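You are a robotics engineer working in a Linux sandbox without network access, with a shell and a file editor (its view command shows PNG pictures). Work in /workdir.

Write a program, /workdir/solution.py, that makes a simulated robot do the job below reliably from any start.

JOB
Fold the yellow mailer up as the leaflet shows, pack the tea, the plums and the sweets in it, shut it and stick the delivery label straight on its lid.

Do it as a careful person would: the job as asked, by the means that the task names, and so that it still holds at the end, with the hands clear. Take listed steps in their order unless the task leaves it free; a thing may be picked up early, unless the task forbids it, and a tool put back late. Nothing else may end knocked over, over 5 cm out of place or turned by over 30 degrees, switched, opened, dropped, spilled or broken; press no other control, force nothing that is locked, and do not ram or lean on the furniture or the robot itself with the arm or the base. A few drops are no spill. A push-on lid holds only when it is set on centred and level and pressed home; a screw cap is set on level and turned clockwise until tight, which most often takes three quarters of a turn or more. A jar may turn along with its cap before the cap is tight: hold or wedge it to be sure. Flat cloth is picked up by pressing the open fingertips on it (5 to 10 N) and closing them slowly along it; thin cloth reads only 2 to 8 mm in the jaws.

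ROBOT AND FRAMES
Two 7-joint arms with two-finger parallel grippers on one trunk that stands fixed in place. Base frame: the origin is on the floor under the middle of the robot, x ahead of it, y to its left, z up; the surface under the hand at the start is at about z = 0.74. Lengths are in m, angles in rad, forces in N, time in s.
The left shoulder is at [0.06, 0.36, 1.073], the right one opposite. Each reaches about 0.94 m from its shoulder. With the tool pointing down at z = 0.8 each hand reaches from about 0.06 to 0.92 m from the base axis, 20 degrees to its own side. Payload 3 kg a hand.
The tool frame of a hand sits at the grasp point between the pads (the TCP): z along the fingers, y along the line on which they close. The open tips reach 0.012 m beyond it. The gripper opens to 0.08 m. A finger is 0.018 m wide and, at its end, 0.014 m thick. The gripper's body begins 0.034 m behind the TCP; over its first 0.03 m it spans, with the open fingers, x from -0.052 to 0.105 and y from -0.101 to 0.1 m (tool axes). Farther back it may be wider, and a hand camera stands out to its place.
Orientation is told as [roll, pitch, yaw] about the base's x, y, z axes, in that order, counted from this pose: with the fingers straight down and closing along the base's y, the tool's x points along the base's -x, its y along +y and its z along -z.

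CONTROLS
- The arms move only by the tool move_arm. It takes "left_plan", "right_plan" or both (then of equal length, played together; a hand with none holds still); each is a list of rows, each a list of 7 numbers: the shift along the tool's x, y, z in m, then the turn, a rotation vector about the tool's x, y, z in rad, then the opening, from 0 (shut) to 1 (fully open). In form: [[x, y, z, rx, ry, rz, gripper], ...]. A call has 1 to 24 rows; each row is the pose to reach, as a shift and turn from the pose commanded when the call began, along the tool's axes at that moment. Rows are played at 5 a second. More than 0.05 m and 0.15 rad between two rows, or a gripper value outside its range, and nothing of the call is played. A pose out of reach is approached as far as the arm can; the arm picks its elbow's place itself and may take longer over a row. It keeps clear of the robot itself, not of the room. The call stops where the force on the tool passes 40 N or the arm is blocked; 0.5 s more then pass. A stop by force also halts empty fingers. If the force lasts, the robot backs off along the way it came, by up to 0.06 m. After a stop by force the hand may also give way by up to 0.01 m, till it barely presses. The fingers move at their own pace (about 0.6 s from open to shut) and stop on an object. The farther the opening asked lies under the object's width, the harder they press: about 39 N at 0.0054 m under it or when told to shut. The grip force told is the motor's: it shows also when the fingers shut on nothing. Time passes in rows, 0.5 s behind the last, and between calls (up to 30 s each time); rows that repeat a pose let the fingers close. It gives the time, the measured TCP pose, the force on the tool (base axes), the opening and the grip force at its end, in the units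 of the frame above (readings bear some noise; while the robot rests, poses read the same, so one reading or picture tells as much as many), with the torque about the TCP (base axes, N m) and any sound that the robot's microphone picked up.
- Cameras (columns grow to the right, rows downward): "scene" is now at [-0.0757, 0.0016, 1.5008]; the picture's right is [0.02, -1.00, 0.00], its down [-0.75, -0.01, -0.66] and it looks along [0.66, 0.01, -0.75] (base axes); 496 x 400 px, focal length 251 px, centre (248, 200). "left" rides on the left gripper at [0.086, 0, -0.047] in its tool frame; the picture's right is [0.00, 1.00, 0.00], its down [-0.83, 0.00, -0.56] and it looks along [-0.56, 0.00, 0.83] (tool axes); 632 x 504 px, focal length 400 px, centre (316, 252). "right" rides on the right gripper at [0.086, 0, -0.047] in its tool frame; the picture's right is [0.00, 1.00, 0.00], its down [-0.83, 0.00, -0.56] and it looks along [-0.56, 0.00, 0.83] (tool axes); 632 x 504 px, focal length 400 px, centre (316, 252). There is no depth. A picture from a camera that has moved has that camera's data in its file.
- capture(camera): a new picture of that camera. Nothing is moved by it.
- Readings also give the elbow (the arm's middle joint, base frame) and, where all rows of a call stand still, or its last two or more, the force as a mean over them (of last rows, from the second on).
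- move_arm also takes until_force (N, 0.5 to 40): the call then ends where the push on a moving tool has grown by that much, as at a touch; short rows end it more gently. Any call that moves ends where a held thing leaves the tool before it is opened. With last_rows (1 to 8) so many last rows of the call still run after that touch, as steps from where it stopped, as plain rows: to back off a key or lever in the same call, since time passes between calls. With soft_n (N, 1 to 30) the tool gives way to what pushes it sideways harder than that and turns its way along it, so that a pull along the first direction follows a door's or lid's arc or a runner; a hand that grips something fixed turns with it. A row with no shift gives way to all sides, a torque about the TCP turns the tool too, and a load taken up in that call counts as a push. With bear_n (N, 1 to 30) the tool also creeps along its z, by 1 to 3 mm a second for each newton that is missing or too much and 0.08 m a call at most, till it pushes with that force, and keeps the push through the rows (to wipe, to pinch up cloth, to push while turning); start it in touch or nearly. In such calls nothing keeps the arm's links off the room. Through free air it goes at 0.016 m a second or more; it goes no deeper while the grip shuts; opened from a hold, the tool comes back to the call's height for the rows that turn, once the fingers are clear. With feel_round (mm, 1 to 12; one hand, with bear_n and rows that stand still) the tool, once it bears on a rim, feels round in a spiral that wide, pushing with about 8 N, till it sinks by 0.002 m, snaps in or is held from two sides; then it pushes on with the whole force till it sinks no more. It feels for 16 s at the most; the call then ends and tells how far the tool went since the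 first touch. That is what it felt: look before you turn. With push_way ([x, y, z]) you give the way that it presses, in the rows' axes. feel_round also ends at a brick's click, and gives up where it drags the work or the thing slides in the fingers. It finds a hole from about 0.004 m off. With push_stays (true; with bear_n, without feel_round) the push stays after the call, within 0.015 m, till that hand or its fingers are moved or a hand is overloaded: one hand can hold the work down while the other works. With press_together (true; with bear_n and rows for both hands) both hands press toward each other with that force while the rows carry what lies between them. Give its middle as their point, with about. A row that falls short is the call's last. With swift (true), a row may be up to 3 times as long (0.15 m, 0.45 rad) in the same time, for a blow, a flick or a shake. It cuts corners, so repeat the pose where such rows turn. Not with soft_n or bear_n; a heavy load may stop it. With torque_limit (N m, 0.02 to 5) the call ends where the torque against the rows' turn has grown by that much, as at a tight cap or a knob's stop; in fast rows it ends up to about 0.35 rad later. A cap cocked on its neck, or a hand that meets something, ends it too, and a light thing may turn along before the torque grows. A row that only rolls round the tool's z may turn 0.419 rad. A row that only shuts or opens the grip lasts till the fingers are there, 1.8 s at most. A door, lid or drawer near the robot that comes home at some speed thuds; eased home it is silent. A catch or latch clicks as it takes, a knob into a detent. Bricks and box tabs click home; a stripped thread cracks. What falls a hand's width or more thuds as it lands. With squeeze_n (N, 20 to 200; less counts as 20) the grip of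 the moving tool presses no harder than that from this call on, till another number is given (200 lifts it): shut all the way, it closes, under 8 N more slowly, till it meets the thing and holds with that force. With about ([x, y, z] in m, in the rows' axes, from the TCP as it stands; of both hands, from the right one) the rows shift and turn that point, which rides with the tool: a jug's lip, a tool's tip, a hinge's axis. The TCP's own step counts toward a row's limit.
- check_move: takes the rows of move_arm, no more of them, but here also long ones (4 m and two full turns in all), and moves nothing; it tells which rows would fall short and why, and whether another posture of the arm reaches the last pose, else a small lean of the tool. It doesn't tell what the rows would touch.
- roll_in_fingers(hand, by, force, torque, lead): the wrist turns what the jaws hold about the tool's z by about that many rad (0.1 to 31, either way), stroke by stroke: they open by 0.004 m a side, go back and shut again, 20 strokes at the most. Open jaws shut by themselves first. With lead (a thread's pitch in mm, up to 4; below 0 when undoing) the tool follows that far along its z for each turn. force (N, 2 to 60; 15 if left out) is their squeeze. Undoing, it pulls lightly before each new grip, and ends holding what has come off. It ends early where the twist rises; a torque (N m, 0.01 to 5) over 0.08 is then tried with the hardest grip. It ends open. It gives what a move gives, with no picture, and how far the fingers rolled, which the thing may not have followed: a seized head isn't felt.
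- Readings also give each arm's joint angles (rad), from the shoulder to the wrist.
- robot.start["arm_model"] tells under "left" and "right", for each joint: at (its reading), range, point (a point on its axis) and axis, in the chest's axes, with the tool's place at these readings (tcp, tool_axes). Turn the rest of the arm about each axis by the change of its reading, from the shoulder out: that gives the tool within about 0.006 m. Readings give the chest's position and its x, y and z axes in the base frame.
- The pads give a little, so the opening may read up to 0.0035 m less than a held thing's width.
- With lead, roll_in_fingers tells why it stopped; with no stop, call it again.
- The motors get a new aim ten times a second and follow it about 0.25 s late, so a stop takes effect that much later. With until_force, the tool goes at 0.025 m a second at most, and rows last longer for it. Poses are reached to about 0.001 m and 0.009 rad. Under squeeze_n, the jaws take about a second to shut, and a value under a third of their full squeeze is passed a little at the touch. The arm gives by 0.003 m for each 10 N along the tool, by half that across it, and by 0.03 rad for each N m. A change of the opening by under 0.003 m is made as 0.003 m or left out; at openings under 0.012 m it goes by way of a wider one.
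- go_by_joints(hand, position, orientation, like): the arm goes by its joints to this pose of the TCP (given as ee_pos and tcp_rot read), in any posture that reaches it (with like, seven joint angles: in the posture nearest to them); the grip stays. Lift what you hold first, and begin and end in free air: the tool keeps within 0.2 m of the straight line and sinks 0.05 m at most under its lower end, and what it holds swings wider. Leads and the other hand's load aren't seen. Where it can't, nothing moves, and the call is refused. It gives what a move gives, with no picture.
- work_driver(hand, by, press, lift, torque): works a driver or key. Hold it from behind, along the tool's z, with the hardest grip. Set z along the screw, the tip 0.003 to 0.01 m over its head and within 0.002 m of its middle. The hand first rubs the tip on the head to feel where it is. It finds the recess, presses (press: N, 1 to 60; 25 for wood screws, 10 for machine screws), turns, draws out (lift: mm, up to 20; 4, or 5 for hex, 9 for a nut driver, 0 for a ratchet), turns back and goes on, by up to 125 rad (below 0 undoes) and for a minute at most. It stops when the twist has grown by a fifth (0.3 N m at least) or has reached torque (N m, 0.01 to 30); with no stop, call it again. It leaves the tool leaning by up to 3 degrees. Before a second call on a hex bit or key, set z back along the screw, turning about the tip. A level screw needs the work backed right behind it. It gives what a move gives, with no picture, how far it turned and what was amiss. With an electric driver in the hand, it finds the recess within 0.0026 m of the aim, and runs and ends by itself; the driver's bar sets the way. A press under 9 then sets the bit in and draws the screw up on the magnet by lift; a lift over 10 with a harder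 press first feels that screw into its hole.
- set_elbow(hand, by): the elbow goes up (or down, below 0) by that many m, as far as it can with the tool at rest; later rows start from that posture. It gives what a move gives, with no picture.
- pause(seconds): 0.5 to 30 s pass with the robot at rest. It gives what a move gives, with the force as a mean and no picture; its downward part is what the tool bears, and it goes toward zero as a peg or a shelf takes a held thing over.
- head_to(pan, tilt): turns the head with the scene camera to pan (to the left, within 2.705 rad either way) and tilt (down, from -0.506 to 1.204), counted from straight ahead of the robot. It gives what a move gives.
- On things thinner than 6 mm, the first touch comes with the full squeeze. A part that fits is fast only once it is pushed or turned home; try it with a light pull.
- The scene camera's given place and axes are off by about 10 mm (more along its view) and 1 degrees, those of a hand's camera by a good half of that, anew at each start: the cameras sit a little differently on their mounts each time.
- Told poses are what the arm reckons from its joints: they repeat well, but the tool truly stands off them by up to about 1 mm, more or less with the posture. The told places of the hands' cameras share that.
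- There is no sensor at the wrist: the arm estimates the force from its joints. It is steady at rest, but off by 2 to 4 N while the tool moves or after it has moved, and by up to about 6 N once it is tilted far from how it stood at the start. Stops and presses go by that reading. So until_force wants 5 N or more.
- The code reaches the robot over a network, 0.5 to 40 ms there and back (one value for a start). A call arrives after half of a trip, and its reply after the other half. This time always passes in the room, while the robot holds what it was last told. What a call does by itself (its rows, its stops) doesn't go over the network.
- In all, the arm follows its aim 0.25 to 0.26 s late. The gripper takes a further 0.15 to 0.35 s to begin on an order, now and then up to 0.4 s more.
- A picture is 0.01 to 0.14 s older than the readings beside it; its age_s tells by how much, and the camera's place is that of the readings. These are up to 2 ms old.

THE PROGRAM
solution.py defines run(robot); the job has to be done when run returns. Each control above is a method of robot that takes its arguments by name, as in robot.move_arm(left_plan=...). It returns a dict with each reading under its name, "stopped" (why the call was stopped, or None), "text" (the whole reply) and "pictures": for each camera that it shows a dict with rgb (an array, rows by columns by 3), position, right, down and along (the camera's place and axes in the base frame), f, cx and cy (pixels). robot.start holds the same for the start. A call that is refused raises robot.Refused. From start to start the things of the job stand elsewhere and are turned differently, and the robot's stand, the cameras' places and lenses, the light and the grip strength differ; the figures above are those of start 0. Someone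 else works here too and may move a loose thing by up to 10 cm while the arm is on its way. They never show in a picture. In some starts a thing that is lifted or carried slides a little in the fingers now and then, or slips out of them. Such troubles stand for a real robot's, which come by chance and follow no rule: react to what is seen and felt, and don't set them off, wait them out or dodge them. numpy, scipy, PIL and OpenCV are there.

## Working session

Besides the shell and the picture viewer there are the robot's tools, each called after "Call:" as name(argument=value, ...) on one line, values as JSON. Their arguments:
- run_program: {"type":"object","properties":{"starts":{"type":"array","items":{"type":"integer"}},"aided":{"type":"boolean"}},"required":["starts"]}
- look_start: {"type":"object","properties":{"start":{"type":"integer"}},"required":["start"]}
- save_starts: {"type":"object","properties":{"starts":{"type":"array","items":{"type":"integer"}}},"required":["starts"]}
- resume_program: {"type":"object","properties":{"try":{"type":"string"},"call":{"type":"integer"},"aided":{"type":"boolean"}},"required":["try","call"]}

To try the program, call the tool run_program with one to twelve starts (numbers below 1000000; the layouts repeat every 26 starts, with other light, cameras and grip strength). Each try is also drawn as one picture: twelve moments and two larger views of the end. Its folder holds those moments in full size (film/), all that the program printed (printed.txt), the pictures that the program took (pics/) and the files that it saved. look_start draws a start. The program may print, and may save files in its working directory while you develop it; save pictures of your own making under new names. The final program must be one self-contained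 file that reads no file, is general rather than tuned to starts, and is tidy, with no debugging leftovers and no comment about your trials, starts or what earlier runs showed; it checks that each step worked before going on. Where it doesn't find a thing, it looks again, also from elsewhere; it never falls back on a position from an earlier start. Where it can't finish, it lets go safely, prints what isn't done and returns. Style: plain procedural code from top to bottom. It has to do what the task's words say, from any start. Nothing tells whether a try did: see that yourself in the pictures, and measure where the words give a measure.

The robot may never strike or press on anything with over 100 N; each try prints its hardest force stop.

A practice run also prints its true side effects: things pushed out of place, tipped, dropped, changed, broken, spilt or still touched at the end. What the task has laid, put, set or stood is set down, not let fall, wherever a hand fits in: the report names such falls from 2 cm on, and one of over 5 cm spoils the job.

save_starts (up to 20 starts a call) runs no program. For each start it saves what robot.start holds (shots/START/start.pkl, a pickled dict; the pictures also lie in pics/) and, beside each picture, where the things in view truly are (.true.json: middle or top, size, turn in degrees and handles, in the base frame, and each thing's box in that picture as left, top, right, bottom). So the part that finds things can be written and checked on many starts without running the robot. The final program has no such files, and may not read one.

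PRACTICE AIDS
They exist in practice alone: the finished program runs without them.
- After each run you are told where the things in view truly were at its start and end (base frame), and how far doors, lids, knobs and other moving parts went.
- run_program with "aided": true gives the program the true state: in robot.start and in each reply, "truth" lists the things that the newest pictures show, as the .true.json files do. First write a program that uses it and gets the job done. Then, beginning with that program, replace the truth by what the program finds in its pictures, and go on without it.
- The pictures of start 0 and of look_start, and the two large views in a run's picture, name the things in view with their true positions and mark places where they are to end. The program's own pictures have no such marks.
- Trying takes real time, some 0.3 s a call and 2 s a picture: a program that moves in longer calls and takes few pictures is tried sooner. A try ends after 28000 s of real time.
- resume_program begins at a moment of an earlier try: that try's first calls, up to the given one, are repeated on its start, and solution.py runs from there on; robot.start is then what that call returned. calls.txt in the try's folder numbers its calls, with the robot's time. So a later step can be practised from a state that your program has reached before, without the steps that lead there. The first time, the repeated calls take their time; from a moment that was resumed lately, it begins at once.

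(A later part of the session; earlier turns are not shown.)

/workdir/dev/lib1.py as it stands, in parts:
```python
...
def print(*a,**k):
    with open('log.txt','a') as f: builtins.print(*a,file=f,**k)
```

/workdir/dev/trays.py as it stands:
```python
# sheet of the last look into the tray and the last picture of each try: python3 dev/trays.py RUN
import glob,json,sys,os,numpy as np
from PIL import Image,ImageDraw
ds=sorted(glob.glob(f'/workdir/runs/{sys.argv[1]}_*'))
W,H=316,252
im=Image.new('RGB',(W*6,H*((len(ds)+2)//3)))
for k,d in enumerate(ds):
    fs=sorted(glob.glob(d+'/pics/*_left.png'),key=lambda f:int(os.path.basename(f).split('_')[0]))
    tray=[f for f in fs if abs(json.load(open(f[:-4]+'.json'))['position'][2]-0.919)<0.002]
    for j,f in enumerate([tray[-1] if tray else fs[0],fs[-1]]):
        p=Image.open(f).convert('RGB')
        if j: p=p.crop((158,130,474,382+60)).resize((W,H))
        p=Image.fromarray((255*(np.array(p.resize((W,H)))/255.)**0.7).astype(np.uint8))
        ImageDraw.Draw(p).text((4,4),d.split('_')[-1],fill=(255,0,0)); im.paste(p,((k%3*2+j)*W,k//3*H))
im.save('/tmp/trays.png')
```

View /tmp/trays.png

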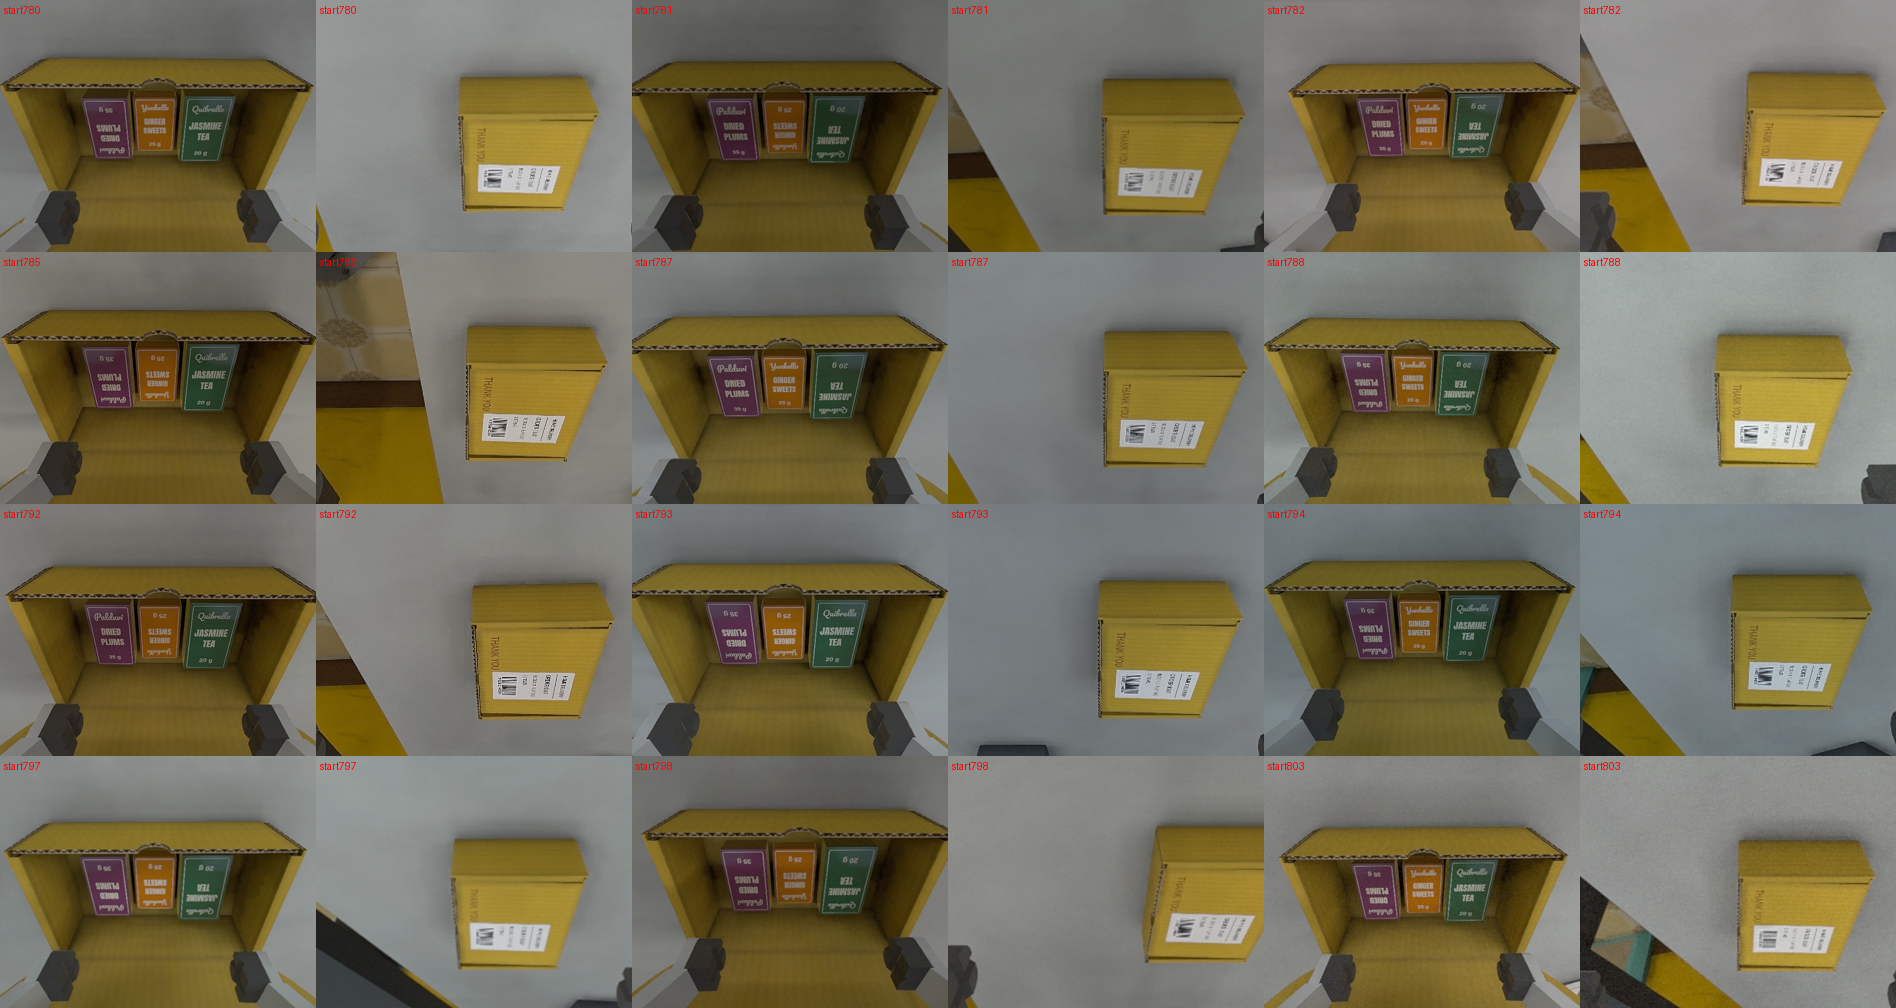

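```bash
cd /workdir && cmp solution.py dev/solution_087.py && echo same && wc -l solution.py && python3 -c "import ast;ast.parse(open('solution.py').read());print('parses')" && grep -n -E "open\(|imwrite|\.save\(|truth|pickle" solution.py | head; ls; python3 -c "print(1301%26, [s for s in range(1300,1326) if s%26 in (15,19)])"
```

```text
same
1940 solution.py
parses
dev
m1.png
m2.png
pics
runs
shots
solution.py
start0
summ.py
1 [1315, 1319]
```

Call:
run_program(starts=[1315,1319])

```text
start 1315: the program ran to its end; ended at 975 s after 540 calls; force stops 0; side effects: none; picture: runs/088_start1315/film.png
truly, at the start (base frame, m): yellow mailer middle [0.609, -0.11, 0.741], turned -44.0 degrees; tea middle [0.726, 0.251, 0.752], turned 62.0 degrees; yellow mailer inside top [0.612, -0.107, 0.743], turned -44.0 degrees; plums middle [0.503, 0.144, 0.751], turned 53.0 degrees; sweets middle [0.607, 0.185, 0.749], turned -176.0 degrees; delivery label middle [0.461, -0.5, 0.815], turned -68.0 degrees; yellow mailer left lid wing middle [0.651, 0.093, 0.741], turned to 0.0 degrees (shut 90.0, open 0.0); yellow mailer left back ear middle [0.582, 0.036, 0.741], turned to 0.0 degrees (shut 90.0, open 0.0); yellow mailer left inner wall middle [0.467, 0.026, 0.741], turned to 0.0 degrees (shut 90.0, open 0.0); yellow mailer left wall top middle [0.492, 0.003, 0.741], turned to 0.0 degrees (shut 90.0, open 0.0); yellow mailer left outer wall middle [0.516, -0.02, 0.741], turned to -0.0 degrees (shut 90.0, open 0.0); yellow mailer front wall middle [0.548, -0.173, 0.741], turned to 0.0 degrees (shut 90.0, open 0.0); yellow mailer left front ear middle [0.462, -0.089, 0.741], turned to -0.0 degrees (shut 90.0, open 0.0); yellow mailer lid middle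 [0.73, 0.016, 0.741], turned to -0.0 degrees (shut 90.0, open 0.0); yellow mailer back wall middle [0.67, -0.046, 0.741], turned to -0.0 degrees (shut 90.0, open 0.0); yellow mailer tuck flap middle [0.787, 0.076, 0.741], turned to -0.0 degrees (shut 90.0, open 0.0)
truly, at the end (base frame, m): delivery label middle [0.55, 0.003, 0.802], turned -90.0 degrees; yellow mailer right wall top middle [0.551, -0.073, 0.802], turned to 92.1 degrees (shut 90.0, open 0.0); yellow mailer left wall top middle [0.549, 0.117, 0.803], turned to 89.0 degrees (shut 90.0, open 0.0); yellow mailer right outer wall middle [0.551, -0.077, 0.772], turned to 89.6 degrees (shut 90.0, open 0.0); yellow mailer left outer wall middle [0.549, 0.12, 0.772], turned to 89.5 degrees (shut 90.0, open 0.0); yellow mailer right lid wing middle [0.552, -0.064, 0.778], turned to 94.1 degrees (shut 90.0, open 0.0); yellow mailer right inner wall middle [0.551, -0.07, 0.772], turned to 87.3 degrees (shut 90.0, open 0.0); yellow mailer left lid wing middle [0.55, 0.108, 0.778], turned to 92.5 degrees (shut 90.0, open 0.0); yellow mailer left inner wall middle [0.549, 0.113, 0.773], turned to 90.3 degrees (shut 90.0, open 0.0); yellow mailer lid middle [0.551, 0.022, 0.8], turned to 91.5 degrees (shut 90.0, open 0.0); yellow mailer front wall middle [0.492, 0.021, 0.772], turned to 89.4 degrees (shut 90.0, open 0.0); yellow mailer tuck flap middle [0.495, 0.021, 0.771], turned to 88.1 degrees (shut 90.0, open 0.0); label feeder middle [0.5, -0.484, 0.777], turned -68.0 degrees; yellow mailer back wall middle [0.607, 0.022, 0.772], turned to 90.9 degrees (shut 90.0, open 0.0)
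truly, parts that move: yellow mailer left lid wing turns from 90 (shut) to 0 (open) degrees: 0 at the start, 0 to 164.2 on the way, 92.5 at the end; yellow mailer left back ear turns from 90 (shut) to 0 (open) degrees: 0 at the start, 0 to 161.7 on the way, 89.8 at the end; yellow mailer left inner wall turns from 90 (shut) to 0 (open) degrees: 0 at the start, 0 to 138.5 on the way, 90.3 at the end; yellow mailer left wall top turns from 90 (shut) to 0 (open) degrees: 0 at the start, -0.3 to 90.5 on the way, 89 at the end; yellow mailer left outer wall turns from 90 (shut) to 0 (open) degrees: -0 at the start, -0 to 90.5 on the way, 89.5 at the end; yellow mailer front wall turns from 90 (shut) to 0 (open) degrees: 0 at the start, 0 to 128.9 on the way, 89.4 at the end; yellow mailer left front ear turns from 90 (shut) to 0 (open) degrees: -0 at the start, -0 to 161 on the way, 89.5 at the end; yellow mailer lid turns from 90 (shut) to 0 (open) degrees: -0 at the start, -6.3 to 91.5 on the way, 91.5 at the end
The mailer is folded, packed, shut and labelled.

start 1319: the program ran to its end; ended at 1132 s after 631 calls; force stops 0; side effects: none; picture: runs/088_start1319/film.png
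truly, at the start (base frame, m): yellow mailer middle [0.465, -0.028, 0.741], turned -21.0 degrees; tea middle [0.754, 0.251, 0.752], turned 4.0 degrees; yellow mailer inside top [0.466, -0.025, 0.743], turned -21.0 degrees; plums middle [0.486, 0.389, 0.751], turned -47.0 degrees; sweets middle [0.369, 0.36, 0.749], turned -176.0 degrees; delivery label middle [0.535, -0.358, 0.815], turned -75.0 degrees; yellow mailer right outer wall middle [0.586, -0.074, 0.741], turned to -0.0 degrees (shut 90.0, open 0.0); yellow mailer right front ear middle [0.547, -0.152, 0.741], turned to -0.0 degrees (shut 90.0, open 0.0); yellow mailer right wall top middle [0.617, -0.086, 0.741], turned to 0.0 degrees (shut 90.0, open 0.0); yellow mailer front wall middle [0.434, -0.11, 0.741], turned to 0.0 degrees (shut 90.0, open 0.0); yellow mailer right inner wall middle [0.648, -0.098, 0.741], turned to 0.0 degrees (shut 90.0, open 0.0); yellow mailer right back ear middle [0.608, 0.01, 0.741], turned to 0.0 degrees (shut 90.0, open 0.0); yellow mailer tuck flap middle [0.556, 0.212, 0.741], turned to -0.0 degrees (shut 90.0, open 0.0); yellow mailer back wall middle [0.496, 0.054, 0.741], turned to -0.0 degrees (shut 90.0, open 0.0); yellow mailer left lid wing middle [0.425, 0.174, 0.741], turned to 0.0 degrees (shut 90.0, open 0.0); yellow mailer lid middle [0.527, 0.135, 0.741], turned to -0.0 degrees (shut 90.0, open 0.0)
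truly, at the end (base frame, m): delivery label middle [0.51, 0.071, 0.802], turned -110.0 degrees; yellow mailer right wall top middle [0.487, 0.002, 0.802], turned to 92.3 degrees (shut 90.0, open 0.0); yellow mailer left wall top middle [0.554, 0.18, 0.802], turned to 92.7 degrees (shut 90.0, open 0.0); yellow mailer right outer wall middle [0.486, -0.001, 0.772], turned to 89.6 degrees (shut 90.0, open 0.0); yellow mailer left outer wall middle [0.555, 0.183, 0.772], turned to 89.6 degrees (shut 90.0, open 0.0); yellow mailer right lid wing middle [0.491, 0.01, 0.778], turned to 92.9 degrees (shut 90.0, open 0.0); yellow mailer left lid wing middle [0.551, 0.172, 0.778], turned to 92.2 degrees (shut 90.0, open 0.0); yellow mailer right inner wall middle [0.488, 0.006, 0.772], turned to 87.1 degrees (shut 90.0, open 0.0); yellow mailer left inner wall middle [0.552, 0.177, 0.772], turned to 86.6 degrees (shut 90.0, open 0.0); yellow mailer lid middle [0.521, 0.091, 0.8], turned to 91.5 degrees (shut 90.0, open 0.0); yellow mailer front wall middle [0.466, 0.111, 0.772], turned to 89.4 degrees (shut 90.0, open 0.0); yellow mailer tuck flap middle [0.469, 0.11, 0.771], turned to 88.1 degrees (shut 90.0, open 0.0); yellow mailer back wall middle [0.574, 0.071, 0.772], turned to 90.9 degrees (shut 90.0, open 0.0); label feeder middle [0.576, -0.347, 0.777], turned -75.0 degrees
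truly, parts that move: yellow mailer right outer wall turns from 90 (shut) to 0 (open) degrees: -0 at the start, -0.6 to 90.5 on the way, 89.6 at the end; yellow mailer right front ear turns from 90 (shut) to 0 (open) degrees: -0 at the start, -0 to 162 on the way, 89.5 at the end; yellow mailer right wall top turns from 90 (shut) to 0 (open) degrees: 0 at the start, -0.3 to 93.5 on the way, 92.3 at the end; yellow mailer front wall turns from 90 (shut) to 0 (open) degrees: 0 at the start, 0 to 128.4 on the way, 89.4 at the end; yellow mailer right inner wall turns from 90 (shut) to 0 (open) degrees: 0 at the start, 0 to 139.7 on the way, 87.1 at the end; yellow mailer right back ear turns from 90 (shut) to 0 (open) degrees: 0 at the start, 0 to 160.6 on the way, 89.5 at the end; yellow mailer tuck flap turns from 90 (shut) to 0 (open) degrees: -0 at the start, -0 to 113 on the way, 88.1 at the end; yellow mailer back wall turns from 90 (shut) to 0 (open) degrees: -0 at the start, -0 to 92.4 on the way, 90.9 at the end
Once more, as the tabs did not click home.
The mailer is folded, packed, shut and labelled.
```

View /workdir/runs/088_start1315/film.png

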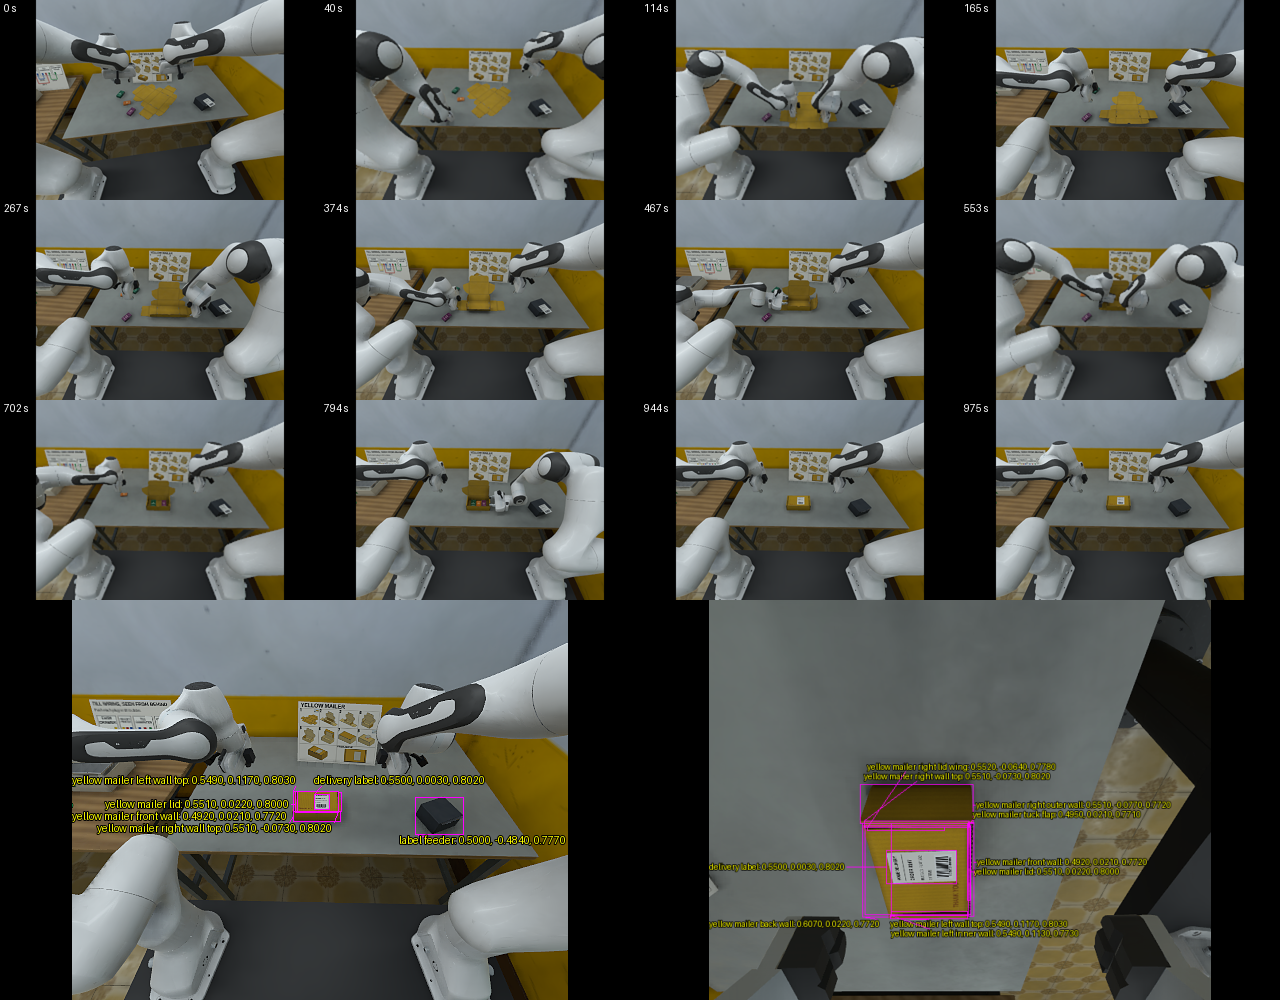

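View /workdir/runs/088_start1319/film.png

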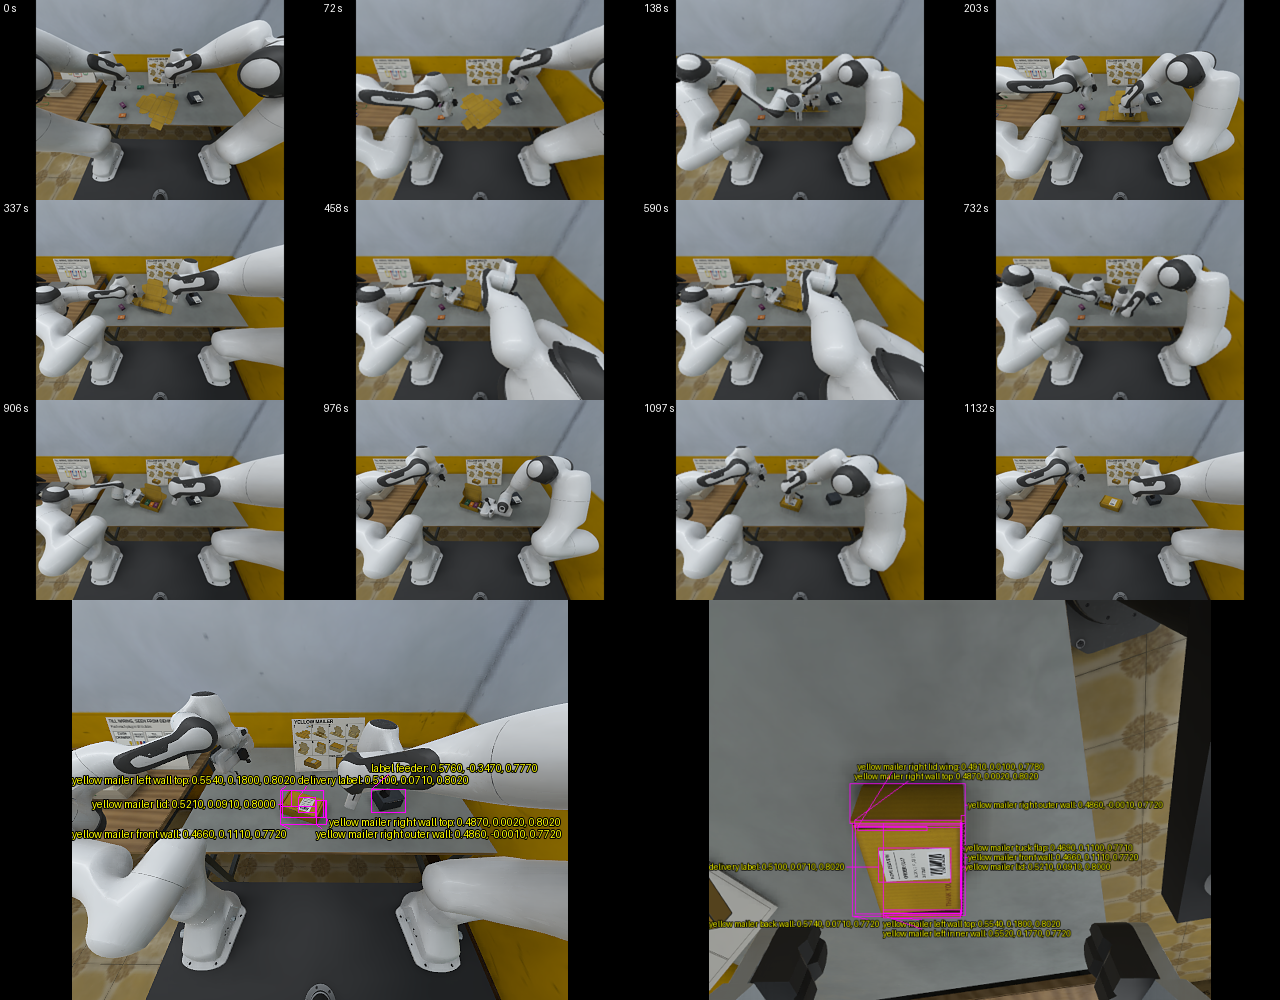

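```bash
cd /workdir && for d in runs/088_*; do echo "== $d"; cat $d/printed.txt; done; for d in runs/087_*; do echo "== $d"; cat $d/printed.txt; done; ls dev | head -80
```

```text
== runs/088_start1315
The mailer is folded, packed, shut and labelled.
== runs/088_start1319
Once more, as the tabs did not click home.
The mailer is folded, packed, shut and labelled.
== runs/087_start780
The mailer is folded, packed, shut and labelled.
== runs/087_start781
The mailer is folded, packed, shut and labelled.
== runs/087_start782
The mailer is folded, packed, shut and labelled.
== runs/087_start785
Once more, as the carton slipped out of the fingers.
The mailer is folded, packed, shut and labelled.
== runs/087_start787
The mailer is folded, packed, shut and labelled.
== runs/087_start788
The mailer is folded, packed, shut and labelled.
== runs/087_start792
The mailer is folded, packed, shut and labelled.
== runs/087_start793
Once more, as the carton slipped out of the fingers.
The mailer is folded, packed, shut and labelled.
== runs/087_start794
The mailer is folded, packed, shut and labelled.
== runs/087_start797
The mailer is folded, packed, shut and labelled.
== runs/087_start798
Once more, as stopped in row 1 (left hand): the force on the tool passed its limit at 40 N (the readings are from after the stop); the commanded pose is now the measured one.
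The mailer is folded, packed, shut and labelled.
== runs/087_start803
The mailer is folded, packed, shut and labelled.
all.sh
arm.py
brief.sh
build.sh
c_fold_old.py
clear.py
data.py
dik.py
ik.py
layouts.json
lib0.py
lib1.py
logs.sh
mock.py
mont.py
r1.py
r10.py
r11.py
r12.py
r13.py
r14.py
r2.py
r3.py
r4.py
r5.py
r6.py
r7.py
r8.py
r9.py
rect.py
relook.py
res.sh
solution_080.py
solution_081.py
solution_084.py
solution_087.py
src
src_071
src_072
src_076
src_078
src_079
src_080
src_081
src_084
src_087
src_aided_066
strip.py
sub.py
sweep.py
t_start.py
trays.py
```

```bash
cd /workdir && python3 dev/trays.py 088 && ls -la /tmp/trays.png
```

```text
-rw-r--r-- 1 agent agent 395579 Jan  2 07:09 /tmp/trays.png
```

View /tmp/trays.png

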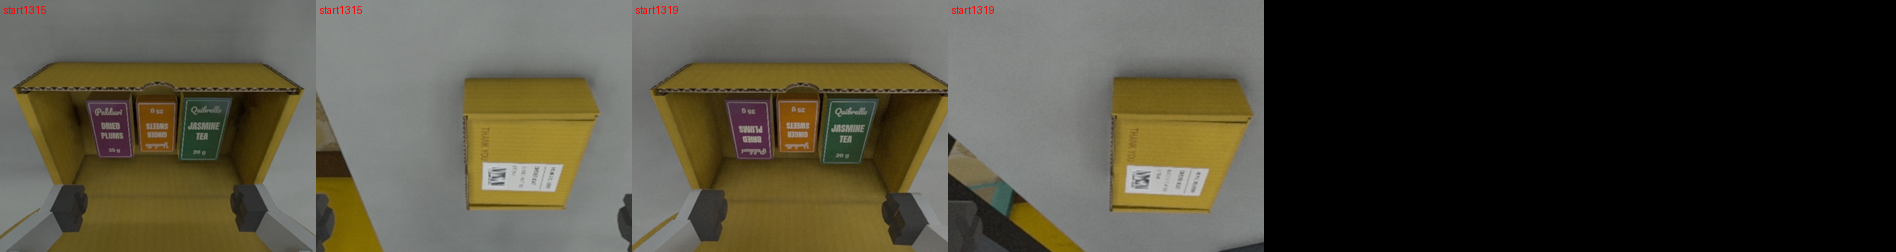

